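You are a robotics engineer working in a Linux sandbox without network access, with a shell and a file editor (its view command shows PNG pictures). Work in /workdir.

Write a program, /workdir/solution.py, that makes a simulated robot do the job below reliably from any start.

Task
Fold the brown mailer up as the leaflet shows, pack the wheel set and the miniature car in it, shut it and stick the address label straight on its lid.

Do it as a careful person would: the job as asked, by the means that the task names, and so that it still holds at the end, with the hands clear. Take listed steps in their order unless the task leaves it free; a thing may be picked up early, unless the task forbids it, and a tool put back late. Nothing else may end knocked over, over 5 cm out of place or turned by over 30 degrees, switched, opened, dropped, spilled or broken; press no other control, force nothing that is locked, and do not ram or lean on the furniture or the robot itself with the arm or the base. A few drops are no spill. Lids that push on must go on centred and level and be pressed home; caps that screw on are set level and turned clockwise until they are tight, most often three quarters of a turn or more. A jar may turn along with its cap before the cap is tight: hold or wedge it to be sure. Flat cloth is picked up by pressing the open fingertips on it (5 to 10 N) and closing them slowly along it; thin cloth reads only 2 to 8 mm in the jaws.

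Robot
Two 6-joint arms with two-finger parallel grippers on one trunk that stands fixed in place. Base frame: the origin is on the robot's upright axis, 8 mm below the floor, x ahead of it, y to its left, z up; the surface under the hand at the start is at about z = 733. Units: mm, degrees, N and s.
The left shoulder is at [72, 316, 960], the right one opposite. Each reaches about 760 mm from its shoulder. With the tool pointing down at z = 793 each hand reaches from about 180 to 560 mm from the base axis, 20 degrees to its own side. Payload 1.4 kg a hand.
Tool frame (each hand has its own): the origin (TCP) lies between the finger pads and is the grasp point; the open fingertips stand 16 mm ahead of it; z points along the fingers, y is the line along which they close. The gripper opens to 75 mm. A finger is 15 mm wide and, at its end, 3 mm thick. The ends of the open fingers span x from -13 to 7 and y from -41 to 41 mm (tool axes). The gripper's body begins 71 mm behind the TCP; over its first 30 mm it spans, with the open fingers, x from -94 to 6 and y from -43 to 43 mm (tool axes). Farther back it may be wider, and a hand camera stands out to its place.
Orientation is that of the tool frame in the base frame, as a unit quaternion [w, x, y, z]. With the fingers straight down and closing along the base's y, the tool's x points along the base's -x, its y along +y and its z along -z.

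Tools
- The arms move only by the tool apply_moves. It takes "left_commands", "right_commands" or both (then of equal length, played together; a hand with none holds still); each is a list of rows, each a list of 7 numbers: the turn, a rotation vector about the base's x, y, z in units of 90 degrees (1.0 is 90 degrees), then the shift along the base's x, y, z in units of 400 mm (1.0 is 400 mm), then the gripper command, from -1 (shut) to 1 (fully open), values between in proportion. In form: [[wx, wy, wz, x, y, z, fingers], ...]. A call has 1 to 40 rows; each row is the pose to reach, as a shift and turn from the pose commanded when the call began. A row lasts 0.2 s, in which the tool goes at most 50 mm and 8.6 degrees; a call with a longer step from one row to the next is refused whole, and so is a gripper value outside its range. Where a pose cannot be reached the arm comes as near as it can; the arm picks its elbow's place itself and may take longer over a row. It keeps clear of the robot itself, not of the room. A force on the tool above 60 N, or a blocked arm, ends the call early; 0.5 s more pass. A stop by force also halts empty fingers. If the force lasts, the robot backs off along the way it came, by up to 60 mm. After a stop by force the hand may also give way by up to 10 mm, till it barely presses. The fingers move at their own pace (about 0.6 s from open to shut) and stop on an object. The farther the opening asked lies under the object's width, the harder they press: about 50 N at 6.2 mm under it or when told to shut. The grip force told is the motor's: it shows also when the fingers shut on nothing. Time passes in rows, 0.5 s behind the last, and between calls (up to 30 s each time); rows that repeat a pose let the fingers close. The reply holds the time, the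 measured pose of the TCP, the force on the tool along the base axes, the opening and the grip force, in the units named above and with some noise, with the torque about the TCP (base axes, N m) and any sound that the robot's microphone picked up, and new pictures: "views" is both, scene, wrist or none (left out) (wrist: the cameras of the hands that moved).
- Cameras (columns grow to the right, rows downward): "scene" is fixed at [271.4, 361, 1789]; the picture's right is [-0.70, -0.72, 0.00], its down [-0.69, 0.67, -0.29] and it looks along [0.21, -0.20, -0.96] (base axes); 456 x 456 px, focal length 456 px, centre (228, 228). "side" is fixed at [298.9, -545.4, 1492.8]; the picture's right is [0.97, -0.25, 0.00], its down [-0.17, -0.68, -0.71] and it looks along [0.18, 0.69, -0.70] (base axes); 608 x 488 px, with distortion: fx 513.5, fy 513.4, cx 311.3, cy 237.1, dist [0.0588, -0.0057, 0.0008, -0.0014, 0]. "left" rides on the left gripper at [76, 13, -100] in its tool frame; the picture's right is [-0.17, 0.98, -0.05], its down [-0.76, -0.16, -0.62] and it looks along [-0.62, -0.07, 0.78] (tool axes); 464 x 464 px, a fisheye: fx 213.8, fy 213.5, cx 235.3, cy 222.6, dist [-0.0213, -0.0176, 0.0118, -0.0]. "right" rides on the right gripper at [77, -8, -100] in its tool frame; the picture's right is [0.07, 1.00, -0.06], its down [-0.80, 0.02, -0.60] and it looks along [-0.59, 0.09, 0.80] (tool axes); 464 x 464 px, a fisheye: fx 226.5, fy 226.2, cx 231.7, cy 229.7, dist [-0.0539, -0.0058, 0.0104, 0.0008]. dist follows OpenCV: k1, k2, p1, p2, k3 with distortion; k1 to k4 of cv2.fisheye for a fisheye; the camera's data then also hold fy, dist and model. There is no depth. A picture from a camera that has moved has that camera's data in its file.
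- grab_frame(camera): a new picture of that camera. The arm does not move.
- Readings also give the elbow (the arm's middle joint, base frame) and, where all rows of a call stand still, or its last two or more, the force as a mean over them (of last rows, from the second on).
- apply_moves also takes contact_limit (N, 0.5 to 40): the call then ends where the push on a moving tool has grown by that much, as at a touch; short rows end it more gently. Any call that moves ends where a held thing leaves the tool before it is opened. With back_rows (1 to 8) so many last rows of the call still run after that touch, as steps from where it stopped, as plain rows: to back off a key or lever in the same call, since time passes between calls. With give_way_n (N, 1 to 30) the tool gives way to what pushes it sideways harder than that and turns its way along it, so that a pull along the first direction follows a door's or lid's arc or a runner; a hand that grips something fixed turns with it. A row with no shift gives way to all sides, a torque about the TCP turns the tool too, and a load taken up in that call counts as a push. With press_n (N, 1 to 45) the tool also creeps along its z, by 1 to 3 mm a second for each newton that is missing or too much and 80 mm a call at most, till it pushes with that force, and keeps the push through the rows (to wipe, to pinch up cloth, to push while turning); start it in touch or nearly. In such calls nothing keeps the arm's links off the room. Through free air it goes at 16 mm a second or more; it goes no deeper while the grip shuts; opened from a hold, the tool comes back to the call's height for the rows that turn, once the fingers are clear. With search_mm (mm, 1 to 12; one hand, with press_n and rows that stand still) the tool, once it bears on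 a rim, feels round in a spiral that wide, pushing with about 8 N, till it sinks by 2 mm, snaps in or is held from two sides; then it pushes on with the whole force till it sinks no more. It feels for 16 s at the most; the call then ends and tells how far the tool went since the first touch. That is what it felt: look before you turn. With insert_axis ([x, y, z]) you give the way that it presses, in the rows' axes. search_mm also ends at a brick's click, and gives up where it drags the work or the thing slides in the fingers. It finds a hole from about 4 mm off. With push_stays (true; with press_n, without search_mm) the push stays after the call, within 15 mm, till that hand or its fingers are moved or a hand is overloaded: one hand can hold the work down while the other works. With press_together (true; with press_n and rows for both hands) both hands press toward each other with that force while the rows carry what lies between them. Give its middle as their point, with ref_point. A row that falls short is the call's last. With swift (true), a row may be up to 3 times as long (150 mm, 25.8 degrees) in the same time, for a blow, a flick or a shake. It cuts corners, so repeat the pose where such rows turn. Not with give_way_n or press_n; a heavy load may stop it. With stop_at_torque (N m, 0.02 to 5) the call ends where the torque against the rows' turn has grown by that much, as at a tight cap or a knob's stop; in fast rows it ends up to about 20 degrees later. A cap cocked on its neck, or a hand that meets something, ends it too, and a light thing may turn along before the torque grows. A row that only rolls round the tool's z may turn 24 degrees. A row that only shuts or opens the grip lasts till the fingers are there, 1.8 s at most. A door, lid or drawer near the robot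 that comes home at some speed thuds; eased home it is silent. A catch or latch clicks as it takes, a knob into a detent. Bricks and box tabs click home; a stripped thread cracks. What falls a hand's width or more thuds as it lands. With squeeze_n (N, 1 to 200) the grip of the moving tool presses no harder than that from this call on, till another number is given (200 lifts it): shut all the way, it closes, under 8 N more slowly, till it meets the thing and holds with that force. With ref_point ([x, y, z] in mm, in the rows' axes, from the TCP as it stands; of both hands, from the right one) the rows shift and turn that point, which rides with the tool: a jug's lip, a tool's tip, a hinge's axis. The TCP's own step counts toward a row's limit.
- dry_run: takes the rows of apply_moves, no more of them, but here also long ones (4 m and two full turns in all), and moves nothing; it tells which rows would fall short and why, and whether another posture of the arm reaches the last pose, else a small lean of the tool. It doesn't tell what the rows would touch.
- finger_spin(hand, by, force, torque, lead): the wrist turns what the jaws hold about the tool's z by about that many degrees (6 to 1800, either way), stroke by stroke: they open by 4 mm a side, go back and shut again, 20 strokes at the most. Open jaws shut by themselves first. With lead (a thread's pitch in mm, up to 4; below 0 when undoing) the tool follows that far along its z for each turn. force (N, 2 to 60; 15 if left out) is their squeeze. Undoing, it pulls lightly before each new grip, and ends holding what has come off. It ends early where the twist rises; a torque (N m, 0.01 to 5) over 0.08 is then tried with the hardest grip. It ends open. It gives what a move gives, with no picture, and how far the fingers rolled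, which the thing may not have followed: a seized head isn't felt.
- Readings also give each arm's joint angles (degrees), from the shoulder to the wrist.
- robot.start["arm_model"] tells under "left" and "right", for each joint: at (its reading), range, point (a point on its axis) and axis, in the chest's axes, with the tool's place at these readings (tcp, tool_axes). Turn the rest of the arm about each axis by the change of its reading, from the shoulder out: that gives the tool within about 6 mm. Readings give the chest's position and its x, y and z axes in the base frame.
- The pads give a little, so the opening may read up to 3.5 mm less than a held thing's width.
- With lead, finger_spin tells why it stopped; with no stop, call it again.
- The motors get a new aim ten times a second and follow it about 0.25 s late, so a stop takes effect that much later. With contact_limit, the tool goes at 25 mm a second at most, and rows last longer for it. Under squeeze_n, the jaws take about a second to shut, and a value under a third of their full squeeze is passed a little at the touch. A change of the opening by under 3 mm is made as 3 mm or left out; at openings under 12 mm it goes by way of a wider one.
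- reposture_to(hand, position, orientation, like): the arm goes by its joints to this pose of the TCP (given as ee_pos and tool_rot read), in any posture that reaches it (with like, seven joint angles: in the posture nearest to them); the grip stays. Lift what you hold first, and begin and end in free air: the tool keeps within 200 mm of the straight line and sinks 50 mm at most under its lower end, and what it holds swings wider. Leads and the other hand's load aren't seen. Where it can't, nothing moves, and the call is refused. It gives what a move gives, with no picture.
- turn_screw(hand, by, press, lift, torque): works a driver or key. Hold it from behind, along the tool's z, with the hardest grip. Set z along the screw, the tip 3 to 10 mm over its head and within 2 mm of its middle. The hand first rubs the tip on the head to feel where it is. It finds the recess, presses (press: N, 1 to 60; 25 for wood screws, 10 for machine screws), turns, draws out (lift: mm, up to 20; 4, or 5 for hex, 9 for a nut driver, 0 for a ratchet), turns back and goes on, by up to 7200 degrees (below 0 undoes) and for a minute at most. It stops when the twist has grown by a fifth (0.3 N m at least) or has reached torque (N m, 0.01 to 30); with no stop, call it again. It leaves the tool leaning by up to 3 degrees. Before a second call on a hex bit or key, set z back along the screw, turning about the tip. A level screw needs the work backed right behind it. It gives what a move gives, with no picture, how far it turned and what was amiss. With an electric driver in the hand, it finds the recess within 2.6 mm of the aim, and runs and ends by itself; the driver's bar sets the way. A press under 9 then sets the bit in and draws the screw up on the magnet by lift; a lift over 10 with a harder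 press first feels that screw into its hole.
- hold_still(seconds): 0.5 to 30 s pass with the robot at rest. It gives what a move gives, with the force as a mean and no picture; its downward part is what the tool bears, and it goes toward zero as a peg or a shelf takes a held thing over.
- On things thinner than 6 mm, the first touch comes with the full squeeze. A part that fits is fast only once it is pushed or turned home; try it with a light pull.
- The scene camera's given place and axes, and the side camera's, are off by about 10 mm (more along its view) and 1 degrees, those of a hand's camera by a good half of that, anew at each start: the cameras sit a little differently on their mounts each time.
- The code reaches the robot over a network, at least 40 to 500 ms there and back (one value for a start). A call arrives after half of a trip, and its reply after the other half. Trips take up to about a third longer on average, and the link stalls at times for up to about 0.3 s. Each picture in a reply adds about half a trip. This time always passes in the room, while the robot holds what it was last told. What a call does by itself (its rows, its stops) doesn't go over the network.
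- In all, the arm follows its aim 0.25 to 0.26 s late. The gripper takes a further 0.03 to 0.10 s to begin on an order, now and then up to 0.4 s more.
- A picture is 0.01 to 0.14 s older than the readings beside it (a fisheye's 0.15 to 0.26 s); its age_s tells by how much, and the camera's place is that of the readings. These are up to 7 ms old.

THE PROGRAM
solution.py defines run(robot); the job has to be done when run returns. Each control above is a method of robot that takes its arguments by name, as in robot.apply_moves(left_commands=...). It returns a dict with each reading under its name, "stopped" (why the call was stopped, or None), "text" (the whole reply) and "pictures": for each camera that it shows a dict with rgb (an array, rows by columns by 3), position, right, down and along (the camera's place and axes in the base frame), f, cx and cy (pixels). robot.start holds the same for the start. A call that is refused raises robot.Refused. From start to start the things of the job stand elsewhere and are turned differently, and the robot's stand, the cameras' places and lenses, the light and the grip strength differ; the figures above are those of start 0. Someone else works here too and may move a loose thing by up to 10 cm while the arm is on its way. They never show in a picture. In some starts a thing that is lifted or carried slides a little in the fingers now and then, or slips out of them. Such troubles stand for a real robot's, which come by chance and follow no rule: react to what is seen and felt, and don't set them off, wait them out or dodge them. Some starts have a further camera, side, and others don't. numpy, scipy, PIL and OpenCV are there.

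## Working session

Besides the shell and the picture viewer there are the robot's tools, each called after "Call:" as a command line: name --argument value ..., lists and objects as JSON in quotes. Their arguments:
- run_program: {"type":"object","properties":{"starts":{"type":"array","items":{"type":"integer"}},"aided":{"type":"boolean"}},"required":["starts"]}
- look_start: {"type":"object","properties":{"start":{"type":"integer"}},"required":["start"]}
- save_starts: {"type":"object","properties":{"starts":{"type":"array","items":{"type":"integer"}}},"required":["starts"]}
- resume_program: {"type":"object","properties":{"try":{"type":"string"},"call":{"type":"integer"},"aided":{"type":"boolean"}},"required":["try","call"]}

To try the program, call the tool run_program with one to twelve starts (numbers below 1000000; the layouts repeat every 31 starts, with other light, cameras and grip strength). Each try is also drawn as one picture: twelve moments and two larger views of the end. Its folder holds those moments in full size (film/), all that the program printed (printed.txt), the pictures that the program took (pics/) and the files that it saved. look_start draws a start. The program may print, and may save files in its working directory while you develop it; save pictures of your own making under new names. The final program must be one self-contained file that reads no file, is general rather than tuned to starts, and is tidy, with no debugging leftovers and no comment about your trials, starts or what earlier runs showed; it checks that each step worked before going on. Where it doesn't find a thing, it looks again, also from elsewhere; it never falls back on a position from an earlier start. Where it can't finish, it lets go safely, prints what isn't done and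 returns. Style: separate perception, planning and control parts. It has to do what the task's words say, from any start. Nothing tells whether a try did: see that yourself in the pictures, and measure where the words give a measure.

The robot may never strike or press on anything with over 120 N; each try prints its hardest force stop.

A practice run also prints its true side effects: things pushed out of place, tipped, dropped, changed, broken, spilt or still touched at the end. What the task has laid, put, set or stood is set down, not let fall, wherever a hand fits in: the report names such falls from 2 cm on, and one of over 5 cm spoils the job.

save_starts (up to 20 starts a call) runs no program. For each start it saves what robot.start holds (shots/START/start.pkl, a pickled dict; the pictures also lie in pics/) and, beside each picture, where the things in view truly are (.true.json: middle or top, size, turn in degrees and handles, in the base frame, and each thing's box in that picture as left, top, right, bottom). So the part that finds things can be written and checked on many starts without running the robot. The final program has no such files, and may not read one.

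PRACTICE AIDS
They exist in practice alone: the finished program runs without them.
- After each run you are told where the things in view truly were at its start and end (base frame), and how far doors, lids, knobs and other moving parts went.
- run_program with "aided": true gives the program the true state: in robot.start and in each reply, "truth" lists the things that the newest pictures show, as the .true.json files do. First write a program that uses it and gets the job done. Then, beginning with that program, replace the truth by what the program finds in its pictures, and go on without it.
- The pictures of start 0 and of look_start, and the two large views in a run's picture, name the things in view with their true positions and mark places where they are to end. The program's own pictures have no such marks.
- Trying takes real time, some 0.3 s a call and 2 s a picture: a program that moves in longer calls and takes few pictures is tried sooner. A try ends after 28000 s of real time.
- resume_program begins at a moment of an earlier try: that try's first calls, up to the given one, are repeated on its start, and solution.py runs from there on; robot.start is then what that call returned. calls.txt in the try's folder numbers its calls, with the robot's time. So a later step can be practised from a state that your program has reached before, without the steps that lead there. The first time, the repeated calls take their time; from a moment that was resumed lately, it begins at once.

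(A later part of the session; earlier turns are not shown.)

```bash
cd /workdir && cat src/56_*.py src/60_*.py
```

```text
# =====================================================================================================
# Planning: where on the table each part of the work is done, and how the flat blank gets there
# =====================================================================================================

FLAT_OUTLINE = np.vstack(Mailer(Pose()).rims())
BALANCE_POINT = vec(0, 55, 0)


class Workload:
    """What a series of moves asks of the mailer's place: reach, free room, and table under it."""

    def __init__(self, moves, shapes, x, y, yaw):
        self.usual, self.tcps = level_pose(x, y, USUAL_TABLE_HEIGHT, yaw), {}
        for hand in HANDS:
            steps = [step for move in moves if move.hand == hand and move.options['speed'] < FAST for step in move.steps]
            tcps = [step.pose @ Pose(-TCP_TO_TIP) for step in steps] + [self.lead(hand, step) for step in steps if step.push.any()]
            self.tcps[hand] = np.array([tcp.p for tcp in tcps]), np.array([tcp.R for tcp in tcps])
        steps = [step for move in moves for step in move.steps]
        hull = np.vstack([step.pose @ np.vstack([gripper_hull(step.grip or 0), CAMERA_HULL]) for step in steps]
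                         + [rim for angles in shapes for rim in Mailer(Pose(), angles).rims()])
        self.hull = 10 * np.unique(np.round(hull / 10), axis=0)
        self.feet = np.array([step.pose @ (0, side * (step.grip or 0) / 2, 0) for step in steps for side in (-1, 1)
                              if step.pose.p[2] < 10 and step.push[2] < -1] + [(u, v, 0) for u in (-70, 70) for v in (-50, 50)])

    def lead(self, hand, step):
        """Where the TCP has to be sent for the soft arm to give a step's push."""
        step = step.within(self.usual)
        q = arm_joints(hand, step.pose @ -TCP_TO_TIP, step.pose.R)
        torques = push_torques(hand, q, step.pose @ (0, 0, -step.behind), step.push)
        return self.usual.inverse() @ arm_chain(hand, q + torques * (JOINT_GIVE + 1 / JOINT_STIFFNESS))[0]

    def cost(self, pose, table):
        short = np.concatenate([np.maximum(7 - reserves(hand, pose @ p, pose.R @ R).min(axis=1), 0)
                                for hand, (p, R) in self.tcps.items()])
        distance, angle = self.usual.gap(pose)
        return (0.3 * short.max() + 3 * short.mean() + max(20 - table.clearance(pose @ self.hull).min(), 0)
                + max(15 - table.margin(pose @ self.feet).min(), 0) + (distance / 80) ** 2 + (angle / 12) ** 2)


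def workloads():
    walls_up = {'front': 90, 'back': 90}
    rolled = {hand: {hand + ' ' + panel: 90 for panel in ('front ear', 'back ear', 'outer', 'top', 'inner')} for hand in HANDS}

    def end_wall(hand):
        return prise(hand, 'inner') + fold_ear(hand, 'back') + fold_ear(hand, 'front') + roll_end_wall(hand, True) + square_end_wall(hand)

    walls = (prise(LEFT, 'flap') + prise(RIGHT, 'front') + HOLD_FOR_LID + take_flap() + swing_lid() + set_back_wall(1)
             + HOLD_FOR_FRONT_WALL + set_front_wall(1) + GRIP_FOR_TURNING)
    packing = [packing_pose(name, Grasp(Block(Pose(), (75, 50, 20)), 0, PACKING_LEAN)) for name in PACKING_PLACES]
    finish = ([Move(LEFT, packing), Move(RIGHT, [laying(-21, 44, 58), laying(-55, 12, 62)]), Move(LEFT, [on_label(0, 27, 0)])]
              + take_upright_flap(0, 10) + crease_flap(10) + shut_lid()
              + [move for hand in HANDS for move in HOLD_BY_FRONT_WALL[hand] + crease_wing(hand)])
    return {'long walls': Workload(walls, [{}], 400, 0, CROSSWISE),
            LEFT: Workload(GRIP_FOR_TURNING + HOLD_FOR_EARS + HOLD_FOR_ROLLING + end_wall(LEFT) + draw_walls_in(LEFT), [walls_up], 420, 0, FACING),
            RIGHT: Workload(HOLD_BY_LEFT_WALL + end_wall(RIGHT), [{**walls_up, **rolled[LEFT]}], 420, 20, FACING),
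            'finish': Workload(finish, [{**walls_up, **rolled[LEFT], **rolled[RIGHT]}], 420, 20, FACING)}


def plan_stations(loads, table):
    """A pose of the mailer for each workload; the last three share one unless a shift pays."""
    places = [(x, y, skew) for x in range(380, 561, 20) for y in range(-100, 261, 20) for skew in (-20, -10, 0, 10, 20)]
    poses = {name: [level_pose(x, y, table.pose.p[2], load.usual.yaw + skew) for x, y, skew in places] for name, load in loads.items()}
    costs = {name: np.array([load.cost(pose, table) for pose in poses[name]]) for name, load in loads.items()}
    groupings = ([(LEFT, RIGHT, 'finish')], [(LEFT, RIGHT), ('finish',)], [(LEFT,), (RIGHT, 'finish')], [(LEFT,), (RIGHT,), ('finish',)])
    best = min(groupings, key=lambda groups: sum(3 + sum(costs[name] for name in group).min() for group in groups))
    return {name: poses[name][np.argmin(sum(costs[member] for member in group))] for group in [('long walls',)] + best for name in group}


class Cage:
    """Two facing nooks of the flat blank; with a fingertip in each, it has to follow the hands."""

    def __init__(self, left, right):
        self.nooks = {LEFT: left, RIGHT: right}

    def step(self, hand, blank, w, inside=True, down=0.0, squeeze=0.0):
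        tip = blank @ (*self.nooks[hand][0 if inside else 1], w)
        homeward = (arm_foot(hand) - tip)[:2]
        lean = np.interp(np.linalg.norm(homeward), [475, 660], [0, 43])
        across = blank.R @ unit((*np.subtract(self.nooks[OTHER[hand]][0], self.nooks[hand][0]), 0))
        return Step(pointing(tip, homeward, lean * unit(homeward)), 0, squeeze * across - down * Z)

    def span(self, route, table):
        """For how many poses of a route it can be kept up; a fingertip may leave the table but not come back onto it."""
        least = np.full(2, np.inf)
        for count, blank in enumerate(route):
            tips = [self.step(hand, blank, 0, inside=count > 0).pose for hand in HANDS]
            left, right = (np.linspace(arm_foot(hand), tip @ (-70, 0, -90), 12)[:, :2] for hand, tip in zip(HANDS, tips))
            margins = table.margin(np.array([tip.p for tip in tips]))
            least = np.minimum(least, margins)
            if (np.linalg.norm(left[:, None] - right, axis=2).min() < 180
                    or np.any((least < 15) & ((margins > least + 3) | (count == 0)))
                    or min(table.clearance(tip @ gripper_hull(0)).min() for tip in tips) < 10
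                    or min(reserves(hand, tip @ -TCP_TO_TIP, tip.R).min() for hand, tip in zip(HANDS, tips)) < 0):
                return count
        return len(route)


def cages():
    ear_and_wall, ear_and_wing, wing_and_flap = (np.array(nook, float) for nook in (
        [(141, 60), (153, 71)], [(102, 121), (126, 127)], [(80, 219), (91, 229)]))
    pairs = [(nook * (end, 1), ear_and_wall * (-end, -1)) for nook in (ear_and_wing, ear_and_wall, wing_and_flap) for end in (-1, 1)]
    return [Cage(*pair[::order]) for pair in pairs for order in (1, -1)]


def plan_strokes(start, goal, table):
    """Cages, each with a stretch of poses, that slide the flat blank to its goal past the feeder and without tipping it."""
    def route(corners):
        legs = [np.linspace(a, b, 2 + int(np.linalg.norm((b - a) * (1, 1, 3)) / 20))[1:] for a, b in zip(corners, corners[1:])]
        return [level_pose(x, y, start.p[2], yaw) for x, y, yaw in np.vstack(corners[:1] + legs)]

    def room(poses):
        return vec(table.clearance(np.vstack([pose @ FLAT_OUTLINE[::2] for pose in poses])).min(),
                   table.margin(np.array([pose @ BALANCE_POINT for pose in poses])).min())

    first, short_turn, options = vec(*start.p[:2], start.yaw), wrap(goal.yaw - start.yaw), []
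    wanted = np.minimum((20, 60), room([start, goal]))
    for whole_turn in [short_turn] + [short_turn - 360 * np.sign(short_turn)] * int(abs(short_turn) > 110):
        last = vec(*goal.p[:2], start.yaw + whole_turn)
        for offset in level_grid(Pose(), 120, 160, 40).reshape(-1, 3):
            for shares in ((0,), (-0.5,), (0.5,), (-0.5, 0.5)):
                poses = route([first] + [(first + last) / 2 + offset + share * whole_turn * Z for share in shares] + [last])
                options.append((np.maximum(wanted - room(poses), 0).sum() + 0.2 * len(poses), poses))
    plans, all_cages = [], cages()
    for cost, poses in sorted(options, key=lambda option: option[0])[:60]:
        strokes = []
        while len(poses) > 1:
            count, cage = max(((cage.span(poses, table), cage) for cage in all_cages), key=lambda option: option[0])
            if count < min(4, len(poses)):
                break
            strokes.append((cage, poses[:count]))
            poses = poses[count - 1:]
        if len(poses) == 1:
            plans.append((cost + len(strokes), strokes))
        if len(plans) == 6:
            break
    if not plans:
        raise Failure('there is no room to turn the flat mailer')
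    return min(plans, key=lambda plan: plan[0])[1]


def plan_parking(good, others, swept, table):
    """The nearest free place for a good, with its length toward the left shoulder."""
    spots = level_grid(level_pose(450, 300, table.pose.p[2], 0), 250, 450, 20).reshape(-1, 3)
    reach = np.linalg.norm((spots - arm_foot(LEFT))[:, :2], axis=1)
    room = np.min([swept.query(spots[:, :2])[0] - 65, table.margin(spots) - 55, table.clearance(spots) - 70, 610 - reach, reach - 290]
                  + [other.distance(spots) - 80 for other in others], axis=0)
    spot = spots[np.argmax(np.minimum(room, 15) - 0.03 * np.linalg.norm(spots - good.pose.p, axis=1))]
    return level_pose(*spot, bearing(arm_foot(LEFT) - spot))


# =====================================================================================================
# Control
# =====================================================================================================

ROW_TIME, MAX_ROWS, ROW_LIMITS = 0.2, 40, (49.0, 8.2)


class Hand:
    """One arm: what it was told and what it reads. Poses are those of the point between the fingertips."""

    def __init__(self, name, reply):
        self.name = name
        self.errors = ArmErrors(name)
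        self.heading, self.torque = np.zeros(6), np.zeros(6)
        self.read(reply)
        self.step = Step(self.tip, min(self.width, OPEN))
        self.take_reading_as_aim()
        self.in_doubt = False

    def read(self, reply):
        w, x, y, z = reply[self.name + '_tool_rot']
        self.reading = Pose(reply[self.name + '_ee_pos'], Rotation.from_quat([x, y, z, w]).as_matrix())
        self.q = arm_joints(self.name, self.reading.p, self.reading.R)
        self.width = reply[self.name + '_grip_width']
        self.force = np.array(reply[self.name + '_contact_force'])

    def take_reading_as_aim(self):
        self.command, self.torque, self.in_doubt = self.reading, np.zeros(6), True
        self.recalibrate(self.errors)

    def recalibrate(self, errors):
        self.errors = errors
        self.step = Step(self.tip, self.step.grip)
        self.aimed_q = self.errors.true_joints(self.aim)

    @property
    def aim(self):
        return self.step.pose

    @property
    def loaded_q(self):
        return self.q - JOINT_GIVE * self.torque

    @property
    def tip(self):
        return self.errors.true_tcp(self.loaded_q, self.heading) @ Pose(TCP_TO_TIP)

    def halfway(self, start, goal):
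        """The middle of a wide turn, on the side on which the wrist can make it."""
        step = start.toward(goal, 0.5)
        q = sum(self.errors.true_joints(self.errors.within_reach(end.pose)) for end in (start, goal)) / 2
        return Step(Pose(step.pose.p, arm_chain(self.name, q)[0].R), step.grip)

    def command_for(self, step):
        """The TCP pose to ask for: each joint is led by its friction and by the torque that the push needs."""
        q = self.errors.true_joints(self.errors.within_reach(step.pose))
        self.heading, self.aimed_q = np.clip(self.heading + (q - self.aimed_q) / 0.4, -1, 1), q
        self.torque = push_torques(self.name, q, step.pose @ (0, 0, -step.behind), step.push)
        q = q - self.errors.joint_errors(gravity_torques(self.name, q), self.heading) + JOINT_GIVE * self.torque
        self.step = step
        self.command = arm_chain(self.name, q + JOINT_FRICTION * self.heading + self.torque / JOINT_STIFFNESS)[0]
        return Step(self.command, step.grip)


class Arms:
    """Plays fingertip paths on one or both arms."""

    def __init__(self, robot):
        self.robot, self.sounds = robot, ''
        self.hands = {name: Hand(name, robot.start) for name in HANDS}

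    def __getitem__(self, name):
        return self.hands[name]

    def move(self, paths, speed=BRISK, rest=0, snap=False, views=None, carrying=False, **options):
        """paths: for each hand a list of steps or poses; the lists are played in step.

        Card that slips through the fingers stops a call too; unless something is being carried the path goes on.
        """
        for name in paths if snap else ():
            last = self[name].step
            self[name].step = Step(last.pose, paths[name][0].grip, last.push, last.behind)
        states = {name: dict(vars(hand)) for name, hand in self.hands.items()}
        try:
            return self.follow(paths, speed, rest, views, carrying, options)
        except (self.robot.Refused, Failure) as error:
            for name, hand in self.hands.items():
                if hand.reading is states[name]['reading']:
                    vars(hand).update(states[name])
                else:
                    hand.take_reading_as_aim()
            raise Mishap(str(error))

    def follow(self, paths, speed, rest, views, carrying, options):
        before = {name: Step(self[name].command, self[name].step.grip) for name in HANDS}
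        goals = [{name: self[name].command_for(steps[name]) for name in paths} for steps in self.sample(paths, speed, rest)]
        origin = before
        while True:
            goals = self.within_limits(origin, goals)
            pictures = {'views': views} if views and len(goals) <= MAX_ROWS else {}
            reply = self.play(origin, goals[:MAX_ROWS], **options, **pictures)
            stopped = reply['stopped']
            if stopped and ('left the tool' not in stopped or carrying):
                for hand in self.hands.values():
                    hand.take_reading_as_aim()
                raise Mishap(stopped)
            if stopped:
                origin = {name: Step(self[name].reading, {**before, **goals[0]}[name].grip) for name in HANDS}
                row = int(re.search(r'row (\d+)', stopped).group(1))
                goals = [{**before, **goal} for goal in goals[min(row, len(goals)) - 1:]]
            elif len(goals) > MAX_ROWS:
                origin, goals = goals[MAX_ROWS - 1], goals[MAX_ROWS:]
            else:
                return reply

    @staticmethod
    def within_limits(origin, goals):
        rows = [origin]
        for goal in goals:
            last = rows[-1]
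            count = 1 + int(max(max(np.divide(last[name].pose.gap(goal[name].pose), ROW_LIMITS)) for name in goal))
            rows += [{name: last[name].toward(goal[name], k / count) for name in goal} for k in range(1, count + 1)]
        return rows[1:]

    def sample(self, paths, speed, rest):
        now = {name: self[name].step for name in paths}
        rows = []
        for index in range(max(map(len, paths.values()))):
            goal = dict(now)
            for name, path in paths.items():
                if index < len(path):
                    step = path[index] if isinstance(path[index], Step) else Step(path[index])
                    goal[name] = Step(step.pose, now[name].grip if step.grip is None else step.grip, step.push, step.behind)
            if max(now[name].pose.gap(goal[name].pose)[1] for name in paths) > 100:
                halfway = {name: self[name].halfway(now[name], goal[name]) for name in paths}
                rows += self.stretch(now, halfway, speed)
                now = halfway
            rows += self.stretch(now, goal, speed)
            now = goal
        return rows + rows[-1:] * rest

    @staticmethod
    def stretch(start, goal, speed):
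        limits = (speed * ROW_TIME, min(7.0, speed * ROW_TIME * 0.6), 5.0)
        sizes = [(*start[name].pose.gap(goal[name].pose), np.linalg.norm(goal[name].push - start[name].push)) for name in goal]
        count = max(1, int(np.ceil(np.divide(sizes, limits).max() - 1e-6)))
        return [{name: start[name].toward(goal[name], k / count) for name in goal} for k in range(1, count + 1)]

    def play(self, origin, commands, **options):
        def row(start, step):
            return np.r_[turn_vector(step.pose.R @ start.R.T) / 90, (step.pose.p - start.p) / 400,
                         np.clip(2 * step.grip / OPEN - 1, -1, 1)].tolist()

        rows = {name + '_commands': [row(origin[name].pose, steps[name]) for steps in commands] for name in commands[0]}
        reply = self.robot.apply_moves(**rows, **options)
        self.take(reply)
        if 'out of reach' in reply['text']:
            raise Failure('a hand could not reach its place')
        return reply

    def take(self, reply):
        self.sounds += ''.join(re.findall('heard.*', reply['text']))
        for hand in self.hands.values():
            hand.read(reply)
            hand.in_doubt |= bool(reply['stopped'])

    def settle(self, name):
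        """After a stop the commanded pose is known only roughly; in free air it can be set anew."""
        hand = self[name]
        if hand.in_doubt:
            x, y, z, w = Rotation.from_matrix(hand.command.R).as_quat()
            hand.in_doubt = False
            self.take(self.robot.reposture_to(hand=name, position=hand.command.p.tolist(), orientation=[w, x, y, z]))
```

```bash
cd /workdir && cat src/70_*.py
```

```text
# =====================================================================================================
# The job: looking and moving
# =====================================================================================================

class Worker:
    """Knows the arms and what has been seen so far; looks at things and plays moves."""

    def __init__(self, robot):
        self.robot, self.arms = robot, Arms(robot)
        self.calibration, self.palettes = Calibration(), {}
        self.mailer, self.table, self.goods = None, None, {}
        self.hold = None

    @property
    def table_height(self):
        return self.mailer.pose.p[2] if self.mailer else USUAL_TABLE_HEIGHT

    def play(self, moves, frame=None):
        for move in moves:
            self.arms.move({move.hand: [step.within(frame or self.mailer.pose) for step in move.steps]}, **move.options)

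    def retire(self, *hands):
        self.arms.move({hand: [Step(resting(hand, self.table_height), 0)] for hand in hands}, FAST)

    def let_go(self, hand, height=95, grip=None):
        """Eases off, opens to the given width and rises to that height over the table."""
        pose = self.arms[hand].aim
        self.arms.move({hand: [pose, Step(pose, grip)]}, SLOW, rest=2 if grip else 0, squeeze_n=FULL_SQUEEZE)
        self.arms.move({hand: [pose.shifted(max(self.table_height + height - pose.p[2], 0) * Z)]}, BRISK)

    def take_hold(self, moves):
        """Holds the mailer in this way, unless it is held so already."""
        if self.hold is not moves:
            self.release_hold()
            self.play(moves)
            self.hold = moves

    def release_hold(self, height=95):
        if self.hold:
            pinching = any('squeeze_n' in move.options for move in self.hold)
            hand, self.hold = self.hold[0].hand, None
            self.let_go(hand, height, 36 if pinching else None)

    @staticmethod
    def tries(complaint, count=3):
        yield from range(count)
        raise Failure(complaint)

    @contextmanager
    def guarded(self):
        """After a mishap both hands come clear, so that the step can be looked at and tried again."""
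        try:
            yield
        except Mishap as mishap:
            print('Backing off:', mishap)
            self.come_clear()

    def come_clear(self):
        self.hold = None
        for hand in HANDS:
            try:
                self.let_go(hand, 130, min(OPEN, self.arms[hand].width + 25))
                self.arms.settle(hand)
            except Mishap as mishap:
                print('The', hand, 'hand could not rise:', mishap)
        self.retire(*HANDS)

    def look(self, views):
        """Takes the hands to these poses and gives their pictures."""
        if any(self.arms[hand].in_doubt for hand in views):
            self.arms.move({hand: [pose] for hand, pose in views.items()}, FAST)
            for hand in views:
                self.arms.settle(hand)
        reply = self.arms.move({hand: [Step(pose, 0)] for hand, pose in views.items()}, FAST, rest=2, views='wrist')
        return [self.picture(hand, reply) for hand in views]

    def picture(self, hand, reply=None):
        if not reply or hand not in reply['pictures']:
            reply = self.robot.grab_frame(camera=hand)
        return Picture(reply['pictures'][hand], self.arms[hand])

    def look_down_at(self, hand, target, distance, lean=15):
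        homeward = unit((arm_foot(hand) - target)[:2])
        return self.look({hand: viewing(self.arms[hand].errors, target, distance, homeward, -lean * homeward)})[0]

    def inspect(self, hands, target, expected=None, spread=25):
        """Measures the mailer anew; the panels in `expected` have been bent to about these angles."""
        expected = expected or {}
        ranges = {name: (min(int(self.mailer.angles.get(name, 0)), angle - spread), angle + spread) for name, angle in expected.items()}
        for attempt in self.tries('the mailer could not be made out'):
            pictures = self.look({hand: viewing(self.arms[hand].errors, self.mailer.pose @ target, 210 + 35 * attempt, -X,
                                                (-12 - 8 * attempt, (28 - 4 * attempt) * SIDE[hand])) for hand in hands})
            fit = self.fit(pictures, self.mailer.folded(expected), ranges)
            if fit.good:
                self.mailer = fit.mailer
                return self.mailer.angles

    def fit(self, pictures, expected, ranges):
        return MailerFit(pictures, self.palettes, expected, ranges)

    def sight_blank(self, picture):
        """A sighting of the flat blank, near where it is thought to be or else anywhere; None if it doesn't show."""
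        for search in (False, True) if picture.hand in self.palettes else (True,):
            blank = search_blank(picture, self.table_height) if search else self.mailer
            palette = self.palettes.get(picture.hand) or Palette(picture, blank)
            sighting = Sighting(picture, palette, blank)
            if sighting.good:
                self.palettes[picture.hand], self.mailer = palette, blank
                return sighting
        return None

    def find_blank(self):
        for hand, x, y in ((RIGHT, 440, 20), (LEFT, 460, 180), (RIGHT, 420, -160), (LEFT, 560, 60)):
            self.retire(OTHER[hand])
            if self.sight_blank(self.look_down_at(hand, vec(x, y, self.table_height), 300)):
                return
        raise Failure('the flat mailer was not found')

    def calibrate(self, views, distance):
        """Looks at the flat blank from many sides; this tells the errors of the arms and where it lies."""
        for _ in self.tries('the pictures of the flat mailer do not agree'):
            pictures, sightings = [], []
            for hand in (RIGHT, LEFT):
                self.retire(OTHER[hand])
                for view in calibration_views(self.arms[hand].errors, self.mailer, views, distance):
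                    with self.guarded():
                        pictures += self.look({hand: view})
                        sightings.append(self.sight_blank(pictures[-1]))
            shift = self.calibration.add(self.mailer.pose, [sighting for sighting in sightings if sighting])
            if shift:
                break
            self.find_blank()
        self.mailer = Mailer(self.calibration.places[-1])
        for hand in HANDS:
            self.arms[hand].recalibrate(self.calibration.errors[hand])
        for picture in pictures:
            picture.pose = picture.posture.camera_pose(self.calibration.errors[picture.hand])
        for thing in [self.table, self.table.feeder, *self.goods.values()] if self.table else ():
            thing.pose = shift @ thing.pose
        return pictures

    def locate_feeder(self, near):
        for attempt in self.tries('the label feeder was not found', 4):
            spot = near + ((0, 0, 0), (0, 0, 0), (80, -120, 0), (-60, -150, 0))[attempt]
            picture = self.look_down_at(RIGHT, spot + FEEDER_SIZE[2] * Z, 200 if attempt else 170)
            feeder, score = search_feeder([picture], self.palettes, spot, 260)
            print('feeder score %.2f' % score)
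            if score > 0.45:
                return feeder

    def locate_good(self, name):
        """Looks closely at where a good was last seen, and round the left of the table if it isn't there."""
        spots = [self.table.pose @ spot for spot in ((130, -150, 0), (360, -150, 0), (130, -400, 0), (360, -400, 0), (200, -600, 0))]
        spots = ([self.goods[name].pose.p] if name in self.goods else []) + spots
        for _ in self.tries('the %s was not found' % name, len(spots)):
            spot = spots.pop(0)
            height = 280 if np.linalg.norm(spot - self.mailer.pose.p) < 240 and self.mailer.angles else 170
            good = find_good(name, self.look_down_at(LEFT, spot, height), self.palettes[LEFT], self.table, spot, 250)
            if good:
                self.goods[name] = good
                if np.linalg.norm(good.pose.p - spot) < 60:
                    return good
                spots.insert(0, good.pose.p)


# =====================================================================================================
# The job: its steps
# =====================================================================================================

class Job(Worker):
    def __init__(self, robot):
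        super().__init__(robot)
        self.loads, self.stations = workloads(), {}

    def survey(self):
        self.find_blank()
        pictures = self.calibrate(FIRST_VIEWS, 250)
        pictures.append(self.look_down_at(LEFT, self.mailer.pose.p + (40, 300, 0), 260))
        feeder = self.locate_feeder(search_feeder(pictures, self.palettes, self.mailer.pose.p + (60, -350, 0), 320)[0].pose.p)
        self.table = find_table(pictures, self.palettes, self.mailer, feeder)
        self.stations = plan_stations(self.loads, self.table)
        for name in PACKING_PLACES:
            for picture in pictures[::-1]:
                good = find_good(name, picture, self.palettes[picture.hand], self.table, self.table.pose @ (230, -250, 0), 330)
                if good:
                    self.goods[name] = good
                    break
            else:
                self.locate_good(name)

    def others(self, name):
        return [good for other, good in self.goods.items() if other != name]

    def pick_up(self, name, leans):
        """Takes a good in the left hand and lifts it a little."""
        for _ in self.tries('the %s could not be picked up' % name, 5):
            good = self.locate_good(name)
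            grasp = plan_grasp(self.arms[LEFT].errors, good, self.others(name), leans)
            with self.guarded():
                if not grasp:
                    self.play(rake(good), Pose())
                    continue
                self.play(take_good(grasp), Pose())
                if self.arms[LEFT].width > 0.5 * good.size[1]:
                    self.arms.move({LEFT: [grasp.pose.shifted(15 * Z)]}, SLOW, carrying=True)
                    return grasp
                self.let_go(LEFT, grip=grasp.opening)

    def carry(self, path, goal):
        """Carries the held good along a path and sets it down."""
        self.arms.move({LEFT: path}, BRISK, carrying=True)
        if self.arms[LEFT].width < 10:
            raise Mishap('the hand is empty')
        self.play(set_good_down(goal, self.arms[LEFT].width), Pose())

    def clear_the_way(self, route):
        """Sets aside the goods that lie where the mailer or a hand will pass."""
        points = np.vstack([pose @ FLAT_OUTLINE for pose in route]
                           + [self.stations[name] @ load.hull[load.hull[:, 2] < 35] for name, load in self.loads.items()])
        swept = cKDTree(points[:, :2])
        for _ in self.tries('the goods could not be set aside', 6):
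            blocking = [name for name, good in self.goods.items() if swept.query(good.footprint()[:, :2])[0].min() < 14]
            if not blocking:
                return
            name = min(blocking, key=lambda name: np.linalg.norm(self.goods[name].pose.p - arm_foot(LEFT)))
            self.retire(RIGHT)
            grasp = self.pick_up(name, (30, 36, 20, 42, 10, 48))
            place = plan_parking(self.goods[name], self.others(name), swept, self.table)
            with self.guarded():
                self.carry([pose.shifted(28 * Z) for pose in (grasp.pose, place @ grasp.hold)], place @ grasp.hold)
                self.goods[name].pose = place
            self.locate_good(name)

    def slide_blank(self):
        goal = self.stations['long walls']
        for _ in self.tries('the flat mailer could not be slid into place', 7):
            goal.p[2] = self.table_height
            if np.all(np.less(self.mailer.pose.gap(goal), (15, 5))):
                break
            strokes = plan_strokes(self.mailer.pose, goal, self.table)
            self.clear_the_way([pose for _, route in strokes for pose in route])
            with self.guarded():
                self.stroke(*strokes[0])
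            self.calibrate(FIRST_VIEWS[::3], 230)
        self.clear_the_way([self.mailer.pose])
        self.calibrate(WORKING_VIEWS, 210)

    def stroke(self, cage, route):
        def both(speed, *stops, rest=0):
            self.arms.move({hand: [cage.step(hand, *stop) for stop in stops] for hand in HANDS}, speed, rest)

        self.inspect(HANDS, BALANCE_POINT)
        first, last = self.mailer.pose, route[-1]
        if np.any(np.greater(first.gap(route[0]), (25, 8))):
            return
        both(FAST, (first, 100, False), (first, 30, False))
        both(SLOW, (first, 0, False), (first, -1.5, False, 3), rest=2)
        both(CREEP, (first, -1.5, True, 1.5, 1.5), rest=1)
        both(SLOW, *[(pose, -1.5, True, 1.5, 1.5) for pose in route[1:]], rest=1)
        both(SLOW, (last, 0, False), (last, 20, False))
        both(FAST, (last, 120, False))
        self.mailer = Mailer(last)

    def prise_up(self, hand, panel, name, target, hold=None):
        for _ in self.tries('the %s could not be bent up' % name):
            with self.guarded():
                if hold:
                    self.take_hold(hold)
                self.inspect([hand], target)
                self.play(prise(hand, panel))
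            if self.inspect([hand], target, {name: 16}, spread=16)[name] > 8:
                return

    def prise_edges(self):
        for hand, panel, target in ((LEFT, 'flap', (0, 150, 0)), (RIGHT, 'front', (0, -40, 0))):
            self.retire(OTHER[hand])
            self.prise_up(hand, panel, panel, target)

    def fold_back_wall(self):
        self.play([beside_long_wall(LEFT)])
        for attempt in self.tries('the back wall does not stay up', 4):
            with self.guarded():
                if self.mailer.angles.get('back', 0) < 55:
                    self.take_hold(HOLD_FOR_LID)
                    self.inspect([LEFT], (0, 150, 0))
                    self.play(take_flap() + swing_lid())
                    self.release_hold(12)
                self.take_hold(HOLD_FOR_BACK_WALL)
                self.play(set_back_wall(1 + 0.3 * attempt))
                self.release_hold()
            angle = self.inspect(HANDS, (0, 50, 40), {'back': 88, 'lid': 0, 'left back ear': -25, 'right back ear': -25})['back']
            self.play([beside_long_wall(LEFT)])
            if angle > 85 - attempt:
                return

    def fold_front_wall(self):
        self.play([beside_long_wall(RIGHT)])
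        for attempt in self.tries('the front wall does not stay up', 4):
            with self.guarded():
                self.take_hold(HOLD_FOR_FRONT_WALL)
                self.play(set_front_wall(1 + 0.3 * attempt))
            if self.inspect([RIGHT], (0, -110, 20), {'front': 88, 'left front ear': -25, 'right front ear': -25})['front'] > 85 - attempt:
                return

    def bring_to(self, station):
        """Slides the box by its front wall."""
        goal = self.stations[station]
        goal.p[2] = self.table_height
        for _ in self.tries('the mailer could not be moved into place'):
            if np.all(np.less(self.mailer.pose.gap(goal), (20, 6))):
                return
            with self.guarded():
                self.release_hold()
                self.retire(RIGHT)
                self.take_hold(GRIP_FOR_TURNING)
                held = GRIP_FOR_TURNING[-1].steps[-1]
                self.arms.move({LEFT: [held.within(self.mailer.pose.toward(goal, k / 8)) for k in range(1, 9)]}, BRISK, rest=1)
                self.mailer.pose = goal
                self.release_hold()
            self.inspect(HANDS, (0, 0, 30))

    def fold_ears(self, hand, hold):
        target = (60 * END[hand], 0, 20)
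        self.prise_up(hand, 'inner', hand + ' inner', (100 * END[hand], 0, 10), hold)
        for _ in self.tries('the %s ears do not stay in' % hand):
            loose = [wall for wall in ('back', 'front') if self.mailer.angles['%s %s ear' % (hand, wall)] < 60]
            if not loose:
                return
            with self.guarded():
                self.take_hold(hold)
                for wall in loose:
                    self.play(fold_ear(hand, wall))
            self.inspect([hand], target, {'%s %s ear' % (hand, wall): 95 for wall in loose}, spread=10)

    def fold_left_ears(self):
        self.bring_to(LEFT)
        self.play([beside_end(LEFT)])
        self.fold_ears(LEFT, HOLD_FOR_EARS)

    def roll_left_wall(self):
        with self.guarded():
            self.take_hold(HOLD_FOR_EARS)
            self.play(draw_walls_in(LEFT) + [beside_end(LEFT)])
        self.lock_end_wall(LEFT, HOLD_FOR_ROLLING)

    def fold_right_ears(self):
        self.bring_to(RIGHT)
        self.release_hold()
        self.play([beside_end(RIGHT)])
        self.fold_ears(RIGHT, HOLD_BY_LEFT_WALL)

    def roll_right_wall(self):
        self.lock_end_wall(RIGHT, HOLD_BY_LEFT_WALL)

    def lock_end_wall(self, hand, hold):
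        panels = [hand + ' ' + panel for panel in ('outer', 'top', 'inner')]
        self.arms.sounds = ''
        for _ in self.tries('the %s end wall does not lock' % hand):
            with self.guarded():
                self.take_hold(hold)
                self.inspect([hand], (100 * END[hand], 0, 10))
                self.play(roll_end_wall(hand, lying=self.mailer.angles.get(panels[0], 0) < 25))
                self.press_tabs_home(hand)
                self.play(leave_end_wall(hand))
            if 'click' in self.arms.sounds:
                self.inspect([hand], (70 * END[hand], 0, 20), dict.fromkeys(panels + [hand + ' front ear', hand + ' back ear'], 90), 0)
                return
            self.inspect([hand], (100 * END[hand], 0, 20), dict(zip(panels, (52, 36, 68))), 40)

    def press_tabs_home(self, hand):
        for _ in range(3):
            self.play(square_end_wall(hand))
            if self.arms[hand].width < 2 * CARD:
                return
            for up in range(2, 15, 2):
                if self.arms[hand].width > 10.2:
                    self.play(ease_end_wall(hand, up))
            for force in (28, 44):
                self.play(press_end_wall(hand, force))
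                if 'click' in self.arms.sounds:
                    return

    def pack(self):
        self.bring_to('finish')
        self.release_hold()
        self.retire(RIGHT)
        for name, u in PACKING_PLACES.items():
            for _ in self.tries('the %s could not be packed' % name, 4):
                self.inspect([LEFT], (-20, 0, 20))
                grasp = self.pick_up(name, (30, 36, 42, 48))
                inside = packing_pose(name, grasp)
                path = [Pose(point, inside.R) for point in ((-200, -10, 40), (-150, -15, 88), (u, -15, 88), inside.p + 45 * Z)]
                with self.guarded():
                    self.carry([grasp.pose.shifted(30 * Z)] + [self.mailer.pose @ pose for pose in path], self.mailer.pose @ inside)
                    del self.goods[name]
                    break

    def crease_lid(self):
        angles = self.inspect(HANDS, (0, 0, 60))
        self.play([beside_end(LEFT)])
        self.take_hold(HOLD_BY_FRONT_WALL[RIGHT])
        lid = angles['back'] + angles['lid'] - 90
        self.play(take_upright_flap(lid, angles['flap']) + crease_flap(lid + angles['flap']) + crease_wing(LEFT))
        self.release_hold()
        self.inspect(HANDS, (0, 0, 60), {'flap': 75, 'lid': 0, 'left wing': 92})
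        self.play([beside_end(RIGHT)])
        self.take_hold(HOLD_BY_FRONT_WALL[LEFT])
        self.play(crease_wing(RIGHT))
        self.release_hold()
        self.inspect(HANDS, (0, 0, 60), {'right wing': 92})

    def shut(self):
        self.retire(RIGHT)
        self.play(shut_lid())
        self.let_go(LEFT, 150)
        self.inspect(HANDS, (0, 0, 40), {'lid': 90, 'flap': 90})

    STEPS = (survey, slide_blank, prise_edges, fold_back_wall, fold_front_wall, fold_left_ears, roll_left_wall, fold_right_ears,
             roll_right_wall, pack, crease_lid, shut)
```

```bash
cd /workdir && cat exp/g.py src/dev.py exp/x.py; cat exp/e33.py exp/e34.py; cat mk.sh o.sh tools/ed.py tools/ana.py
```

```text
LONG={'B':'back','F':'front','lid':'lid','flap':'flap'}
for _n,_s in (('left','l'),('right','r')): LONG.update({_s+'be':_n+' back ear',_s+'fe':_n+' front ear',_s+'O':_n+' outer',_s+'T':_n+' top',_s+'I':_n+' inner',_s+'W':_n+' wing'})
USE_TRUTH=True
class DevJob(Job):
    def __init__(s,robot):
        super().__init__(robot); s.ang={}; s.W=Pose(); s.tb=None; s.nfit=0; s.note()
    def note(s):
        T,a=truth_of(s.robot.moved); s.ang.update(a)
        if 'brown mailer' in T: s.tb=true_box(s.robot.moved); s.tilt=T['brown mailer'].get('tilt',0)
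    def play(s,moves,frame=None):
        for m in moves:
            before=dict(s.ang); b=s.tb; super().play([m],frame); s.note(); H=s.arms[m.hand]; R=(frame or s.mailer.pose).R.T
            ch=' '.join('%s=%.0f'%(k,v) for k,v in s.ang.items() if abs(v-before.get(k,0))>=2); e=R@(H.tip.p-H.aim.p)
            if b and (s.tb.gap(b)[0]>3 or s.tb.gap(b)[1]>2 or s.tilt>2): ch+=' moved%s t%d'%(difference(b,s.tb)[[0,1,5]].round().astype(int),s.tilt)
            if (ch and s.verbose) or 'moved' in ch or np.abs(e).max()>10: print('   #%d %s%s e%s F%s w%.0f'%(s.robot.n,m.hand[0],m.steps[-1].pose.p.round().astype(int),e.round().astype(int),(-R@H.force).round().astype(int),H.width),ch)
    def calibrate(s,v,d):
        P=super().calibrate(v,d); s.note()
        if s.tb: s.W=s.mailer.pose@s.tb.inverse(); print('blank',s.mailer.pose.p,'%.0f'%s.mailer.pose.yaw,'off',(s.mailer.pose.p-s.tb.p),'%.1f'%s.W.yaw)
        if not s.table: s.dump('survey',P,s.mailer)
        return P
    def dump(s,name,P,*more):
        Q=[copy(p) for p in P]
        for p in Q: p.rgb=p.rgb.astype(np.uint8); p.tint=p.light=p.clear=None
        with open(name+'.pkl','wb') as f: _P(f).dump((Q,s.palettes,*more))
    def fit(s,P,expected,ranges):
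        s.note(); f=super().fit(P,expected,ranges); true=s.tb and Mailer(s.W@s.tb,{LONG[k]:v for k,v in s.ang.items() if abs(v)>=1 or LONG[k] in expected.angles})
        if true: true.pose.p[2]=s.table_height
        s.dump('fit_%03d'%s.robot.n,P,expected,ranges,true)
        if not true: print(' #%d fit %d/%d'%(s.robot.n,f.hits,f.shown),f.mailer.pose.p[:2],'%.0f'%f.mailer.pose.yaw,*['%s=%.0f'%(k,f.mailer.angles[n]) for k,n in LONG.items() if n in ranges]); return f
        d=difference(true.pose,f.mailer.pose)[[0,1,5]]; off={k:f.mailer.angles.get(n,0) for k,n in LONG.items() if n in ranges or abs(f.mailer.angles.get(n,0)-s.ang.get(k,0))>8}
        print(' #%d fit %d/%d'%(s.robot.n,f.hits,f.shown),d,*['%s=%.0f(%.0f)'%(k,v,s.ang.get(k,0)) for k,v in off.items()])
        if USE_TRUTH: f.mailer=Mailer(f.mailer.pose if np.abs(d).max()<3 or not expected.angles else true.pose,true.angles); f.good=True
        return f
    def locate_good(s,name):
        g=super().locate_good(name); t=truth_of(s.robot.moved)[0].get(name)
        print(' #%d'%s.robot.n,name[:5],g.pose.p[:2].round(),'%.0f'%g.pose.yaw,g.size[:2].round(),*(('err',(g.pose.p-s.W@t['centre'])[:2],'%.0f'%wrap(g.pose.yaw-t['yaw'],180)) if t else ()))
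        return g
    def survey(s):
        super().survey(); t=s.table; print('table',t.pose.p,'%.0f'%t.pose.yaw,t.depth,'feeder',t.feeder.pose.p[:2],'%.0f'%t.feeder.pose.yaw,'stations',*['%d,%d,%.0f:%.0f'%(*p.p[:2],p.yaw,s.loads[n].cost(p,t)) for n,p in s.stations.items()])
LAST=None
VERBOSE='roll_left_wall roll_right_wall pack crease_lid shut'.split()
HOLDS=lambda: {**{k:v for k,v in globals().items() if k.startswith(('HOLD_','GRIP_')) and isinstance(v,list)},**HOLD_BY_FRONT_WALL}
@harness
def run(robot):
    name,J=restore(robot); J=J or DevJob(robot); names=[f.__name__ for f in Job.STEPS]
    if name: J.hold=HOLDS().get(J.hold_name); J.loads=workloads()
    if name=='survey': J.stations=plan_stations(J.loads,J.table)
    for n in names[names.index(name)+1 if name else 0:]:
        J.verbose=n in VERBOSE; getattr(J,n)(); J.hold_name=next((k for k,v in HOLDS().items() if v is J.hold),None); checkpoint(robot,n,J)
        if n==LAST: break

# ---- practice harness -------------------------------------------------------------------------------
import pickle, os, sys, time, io, contextlib, traceback
np.set_printoptions(precision=1, suppress=True, linewidth=220)
SHORT={'back wall':'B','front wall':'F','lid':'lid','tuck flap':'flap'}
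for _n,_s in (('left','l'),('right','r')):
    SHORT.update({_n+' back ear':_s+'be',_n+' front ear':_s+'fe',_n+' outer wall':_s+'O',_n+' wall top':_s+'T',_n+' inner wall':_s+'I',_n+' lid wing':_s+'W'})
def truth_of(reply):
    T={t['name']:t for t in reply.get('truth',[])}
    ang={SHORT[n[13:]]:t['now'] for n,t in T.items() if 'now' in t and n[13:] in SHORT}
    return T,ang
def truth_line(reply):
    T,ang=truth_of(reply); m=T.get('brown mailer')
    return ('box %s %.0f t%d '%([int(x) for x in m['centre']],m['yaw'],m.get('tilt',0)) if m else '')+' '.join('%s=%.0f'%(k,ang[k]) for k in SHORT.values() if abs(ang.get(k,0))>=1)
class Tap:
    def __init__(s,robot):
        s._r=robot; s.start=robot.start; s.Refused=robot.Refused; s.n=0; s.last=s.moved=robot.start; s.nmoved=0; s.f=open('calls.pkl','wb'); pickle.dump(('start',{},robot.start),s.f)
    def __getattr__(s,name):
        def call(**kw):
            r=getattr(s._r,name)(**kw); s.n+=1; s.last=r
            if 'left_ee_pos' in r: s.moved=r; s.nmoved=s.n
            pickle.dump((name,kw,r),s.f); s.f.flush()
            extra=[l for l in r['text'].split('\n') if not l.startswith(('t:','left_','right_','chest','left joints allow','right joints allow','taken','stops so far'))]
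            if extra: print('#%d'%s.n,'; '.join(extra)[:110])
            return r
        return call
def harness(body):
    def run(robot):
        with open('out.txt','w',buffering=1) as f, contextlib.redirect_stdout(f):
            try: body(Tap(robot))
            except Exception: print(*[l.strip()[:150] for l in traceback.format_exc(limit=-3,chain=False).split('\n')[1:] if l.strip(' ~^') and not l.startswith('    ')],sep=' | ')
    return run
def offline(arms,run):
    cal=pickle.load(open('/workdir/cal_off.pkl','rb'))
    for h in HANDS:
        x=cal[(run,h)]; arms[h].errors=ArmErrors(h,np.r_[x[:6]+x[18:24]*[0,1,1,0,0,0],x[12:18],-x[24:30],x[30:33],x[42:44],x[6:12]]); arms[h].take_reading_as_aim()
def tool(p,x_dir,lean=(0,0,0)):
    x=unit(x_dir); return Pose(p,turn(lean)@np.array([x,np.cross(-Z,x),-Z]).T)
def true_box(reply):
    T,_=truth_of(reply); m=T['brown mailer']; a=[0];b=[m['centre'][0]+1j*m['centre'][1]]
    for k,v in {'back wall':53.5j,'front wall':-53.5j,'left outer wall':-88.3,'right outer wall':88.3}.items():
        t=T.get('brown mailer '+k)
        if t: a.append(v); b.append(t['pivot'][0]+1j*t['pivot'][1])
    a=np.array(a);b=np.array(b); yaw=m['yaw']
    if len(a)>2: yaw+=np.clip(wrap(np.degrees(np.angle(((b-b.mean())*np.conj(a-a.mean())).sum()))-yaw),-.5,.5)*.7
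    c=(b-a*np.exp(1j*np.radians(yaw))).mean()
    return level_pose(c.real,c.imag,(m['centre'][2]+sum(m['foot_top_z']))/3,yaw)

import glob
def _key(r): return '%.2f_%.1f_%.1f'%(r['t'],r['left_ee_pos'][0],r['right_ee_pos'][1])
class _P(pickle.Pickler):
    def persistent_id(s,o): return 'robot' if isinstance(o,Tap) else ('cls:'+o.__name__ if isinstance(o,type) and globals().get(o.__name__) is o and o.__module__==Pose.__module__ else None)
class _U(pickle.Unpickler):
    def persistent_load(s,i): return s.robot if i=='robot' else globals()[i[4:]]
def checkpoint(robot,name,state):
    with open('ck_%s.pkl'%_key(robot.moved),'wb') as f: _P(f).dump((name,robot.nmoved,state))
    print('== checkpoint',name,'call',robot.nmoved,'t=%.0f'%robot.moved['t'])
def restore(robot):
    if robot.start['t']==0: return None,None
    k=np.array(_key(robot.start).split('_'),float); fs=sorted(glob.glob('/workdir/runs/*/ck_*.pkl'))[::-1]
    d=[np.abs((np.array(os.path.basename(f)[3:-4].split('_'),float)-k)).sum() for f in fs]; f=fs[int(np.argmin(d))]
    u=_U(open(f,'rb')); u.robot=robot; name,robot.n,state=u.load(); print('resumed',name,f.split('/')[3],'%.2f'%min(d)); robot.nmoved=robot.n
    return name,state
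def aimed(p,along,x_dir):
    z=unit(along); x=unit(np.asarray(x_dir,float)-z*(z@np.asarray(x_dir,float))); return Pose(p,np.array([x,np.cross(z,x),z]).T)
class Lab:
    def __init__(s,robot):
        s.robot=robot; s.arms=Arms(robot); s.box=true_box(robot.last); s.z=s.box.p[2]; offline(s.arms,'004_start18' if s.z>725 else '004_start8')
    def see(s):
        if 'brown mailer' not in truth_of(s.robot.moved)[0]: return
        b=true_box(s.robot.moved); s.box=level_pose(b.p[0],b.p[1],s.z,b.yaw); s.ang=truth_of(s.robot.moved)[1]
    def mv(s,h,P,speed=SLOW,tag=None,**k):
        paths=P if h is None else {h:P}; out={}
        for g,P in paths.items():
            P=[p if isinstance(p,Step) else Step(p) for p in P]; out[g]=[Step(s.box@p.pose,p.grip,s.box.R@p.push,p.behind) for p in P]
            lean=max(s.arms[g].errors.within_reach(p.pose).gap(p.pose)[1] for p in out[g])
            if lean>3: print('LEAN',g,tag,'%.0f'%lean)
        r=s.arms.move(out,speed,**k)
        if tag: s.show(tag,*paths)
        return r
    def at(s,h): return s.box.inverse()@s.arms[h].aim
    def up(s,h,w,grip=None):
        a=s.at(h); s.mv(h,[a,Step(Pose((a.p[0],a.p[1],w),a.R),grip)],BRISK)
    def show(s,tag,*hs):
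        b=s.box; print('#%d'%s.robot.n,tag,*['%s %s e%s F%s w%.0f'%(h[0],(b.inverse()@s.arms[h].tip.p).round().astype(int),(b.R.T@(s.arms[h].tip.p-s.arms[h].aim.p)).round().astype(int),(-b.R.T@s.arms[h].force).round().astype(int),s.arms[h].width) for h in hs],truth_line(s.robot.moved))
def stages(*S):
    @harness
    def run(robot):
        name,lab=restore(robot); lab=lab or Lab(robot); names=[f.__name__ for f in S]
        for f in S[names.index(name)+1 if name in names else 0:]:
            lab.see(); f(lab); checkpoint(robot,f.__name__,lab)
    return run
def tab(s,h,tag):
    a=s.ang; k=h[0]; O,T,I=a[k+'O'],a[k+'T'],a[k+'I']; H=s.arms[h]; P=s.mailer.pose.inverse()@H.tip
    print('#%d'%s.robot.n,tag,'O%.0f T%.0f I%.0f tab u%.1f h%.1f'%(O,T,I,88.3+63.1*cos(O)+6.7*cos(O+T)+65.4*cos(O+T+I),1.5+63.1*sin(O)+6.7*sin(O+T)+65.4*sin(O+T+I)-1.5*abs(cos(O+T+I))),'B%.0f F%.0f w%.1f'%(a['B'],a['F'],H.width),P.p.round().astype(int),'%.0f'%np.degrees(np.arctan2(P.R[1,2],-P.R[2,2])),(-s.mailer.pose.R.T@H.force).round().astype(int))
def shut(L): pass
def label_pick(L):
    A=L.arms; h=RIGHT; F=level_pose(439,-373,793.5,-86); L.F=F
    def mv(P,speed=SLOW,tag=None,**k):
        b=L.box; L.box=F; r=L.mv(h,P,speed,tag,**k); L.box=b; t=truth_of(r)[0].get('address label'); print('   ',t and (t['centre'],t['size'],t['yaw'],t['tilt'],t['foot_top_z']),r['right_grip_width'])
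    L.up(RIGHT,180); A.move({RIGHT:[down((400,-400,900),(0,-1))]},FAST); A.move({LEFT:[down((420,-50,880),(-1,1),(0,20)),down((470,-210,790),(-.3,1),(-5,35))]},FAST)
    mv([Step(down((0,-10,90),(0,-1),(0,-25)),75)],FAST,'view',rest=2,views='wrist')
    T=lambda v,w,g,lean=52: Step(down((0,v,w),(1,0),(0,-lean)),g)
    mv([T(-55,40,24),T(-50,2,24)],FAST); mv([T(-30,2,24)],SLOW,'in',rest=1,views='wrist'); L.robot.grab_frame(camera='left')
    mv([T(-27,3,12),T(-27,2,0)],SLOW,'pinch',rest=4,views='wrist'); L.robot.grab_frame(camera='left')
    mv([T(-30,20,0)],CREEP,'peel',rest=1,views='wrist'); L.robot.grab_frame(camera='left')
    mv([T(-40,50,0)],CREEP,'peel',rest=1,views='wrist'); L.robot.grab_frame(camera='left')
    mv([T(-60,90,0)],SLOW,'peel',rest=3,views='wrist'); L.robot.grab_frame(camera='left')
run=stages(shut,label_pick)
def label_pick(L): pass
def stick(L):
    A=L.arms
    def mv(h,P,speed=SLOW,tag=None,**k):
        r=L.mv(h,P,speed,tag,**k); t=truth_of(r)[0].get('address label')
        if tag and t: print('   ',(L.box.inverse()@t['centre']),t['yaw']-round(L.box.yaw),t['tilt'],t['foot_top_z'])
    A.move({LEFT:[down((420,-50,900),(-1,1),(0,20))]},FAST); mv(LEFT,[Step(down((-120,30,130),(0,-1),(-30,0)),0)],FAST)
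    T=lambda v,w,g,lean=58,F=0: Step(down((0,v,66+w),(1,0),(0,-lean)),g,(0,0,-F))
    mv(RIGHT,[T(-30,75,0)],FAST); mv(RIGHT,[T(-21,44,0)],SLOW,'touch',rest=1)
    mv(RIGHT,[T(-28,28,0,60)],SLOW,'half',rest=1); mv(RIGHT,[T(-32,12,0,62)],SLOW,'low',rest=1,views='wrist')
    P=lambda u,v,w,F=0,g=0: Step(down((u,v,66+w),(0,-1),(-25,0)),g,(0,0,-F))
    mv(LEFT,[P(0,27,30)],BRISK); mv(LEFT,[P(0,27,0),P(0,27,0,8)],SLOW,'pressed',rest=3,views='wrist')
    mv(RIGHT,[T(-32,15,8,62)],SLOW,'open',rest=3); mv(RIGHT,[T(-55,12,8,62)],CREEP,'out',views='wrist'); mv(RIGHT,[Step(T(-70,40,8).pose.shifted(150*X),8)],BRISK,'away')
    mv(LEFT,[P(0,27,0),P(0,27,12)],SLOW,'lifted')
    for v in (10,-8,-22,-34): mv(LEFT,[P(0,v,12),P(0,v,0),P(0,v,0,8)],SLOW,'press',rest=2); mv(LEFT,[P(0,v,0),P(0,v,12)],SLOW)
    mv(LEFT,[down((-30,30,170),(0,-1),(-10,0))],BRISK,'done',rest=3,views='wrist'); L.robot.grab_frame(camera='side')
run=stages(label_pick,stick)
#!/bin/bash
cd /workdir; cat src/[0-9]*.py src/dev.py "$@" > solution.py; python3 tools/lint.py
#!/bin/bash
cd /workdir; n=$(ls -d runs/* | tail -1 | cut -c1-8); for d in ${n}*; do echo "== $d"; cat $d/out.txt; done
def sub(f,a,b,n=1):
    import glob; f=(glob.glob('/workdir/src/'+f+'*') or [f])[0]
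    s=open(f).read(); assert a in s,(f,a); open(f,'w').write(s.replace(a,b) if n==0 else s.replace(a,b,n))
def between(f,a,b,new):
    import glob; f=(glob.glob('/workdir/src/'+f+'*') or [f])[0]
    s=open(f).read(); i=s.index(a); j=s.index(b,i+1) if b else len(s); open(f,'w').write(s[:i]+new+s[j:])
import glob,sys
for _f in sorted(glob.glob('/workdir/src/[0-9]*.py'))+['/workdir/src/dev.py','/workdir/exp/g.py']: exec(compile(open(_f).read(),_f,'exec'))
sys.path.insert(0,'/workdir/tools')
from mont import mont
def rundir(run): return sorted(glob.glob(f'/workdir/runs/{run}*'))[-1]
def calls(run):
    f=open(rundir(run)+'/calls.pkl','rb'); o=[]
    while True:
        try: o.append(pickle.load(f))
        except EOFError: return o
def job(run,name=None):
    out=[]
    for f in glob.glob(rundir(run)+'/ck_*.pkl'):
        u=_U(open(f,'rb')); u.robot=None; out.append(u.load())
    out.sort(key=lambda x:x[1]); return [o for o in out if name in (None,o[0])][-1][2]
def revive(p):
    p.rgb=p.rgb.astype(np.float32); logs=np.log(cv2.GaussianBlur(p.rgb,(0,0),0.9)+4); p.tint,p.light=logs[...,:2]-logs[...,1:],logs.mean(axis=2)
    p.clear=p.field_of_view(getattr(p,'opening',0)); return p
def pic(J,reply,hand):
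    H=J.arms[hand]; H.read(reply); H.torque=np.zeros(6); return Picture(reply['pictures'][hand],H)
```

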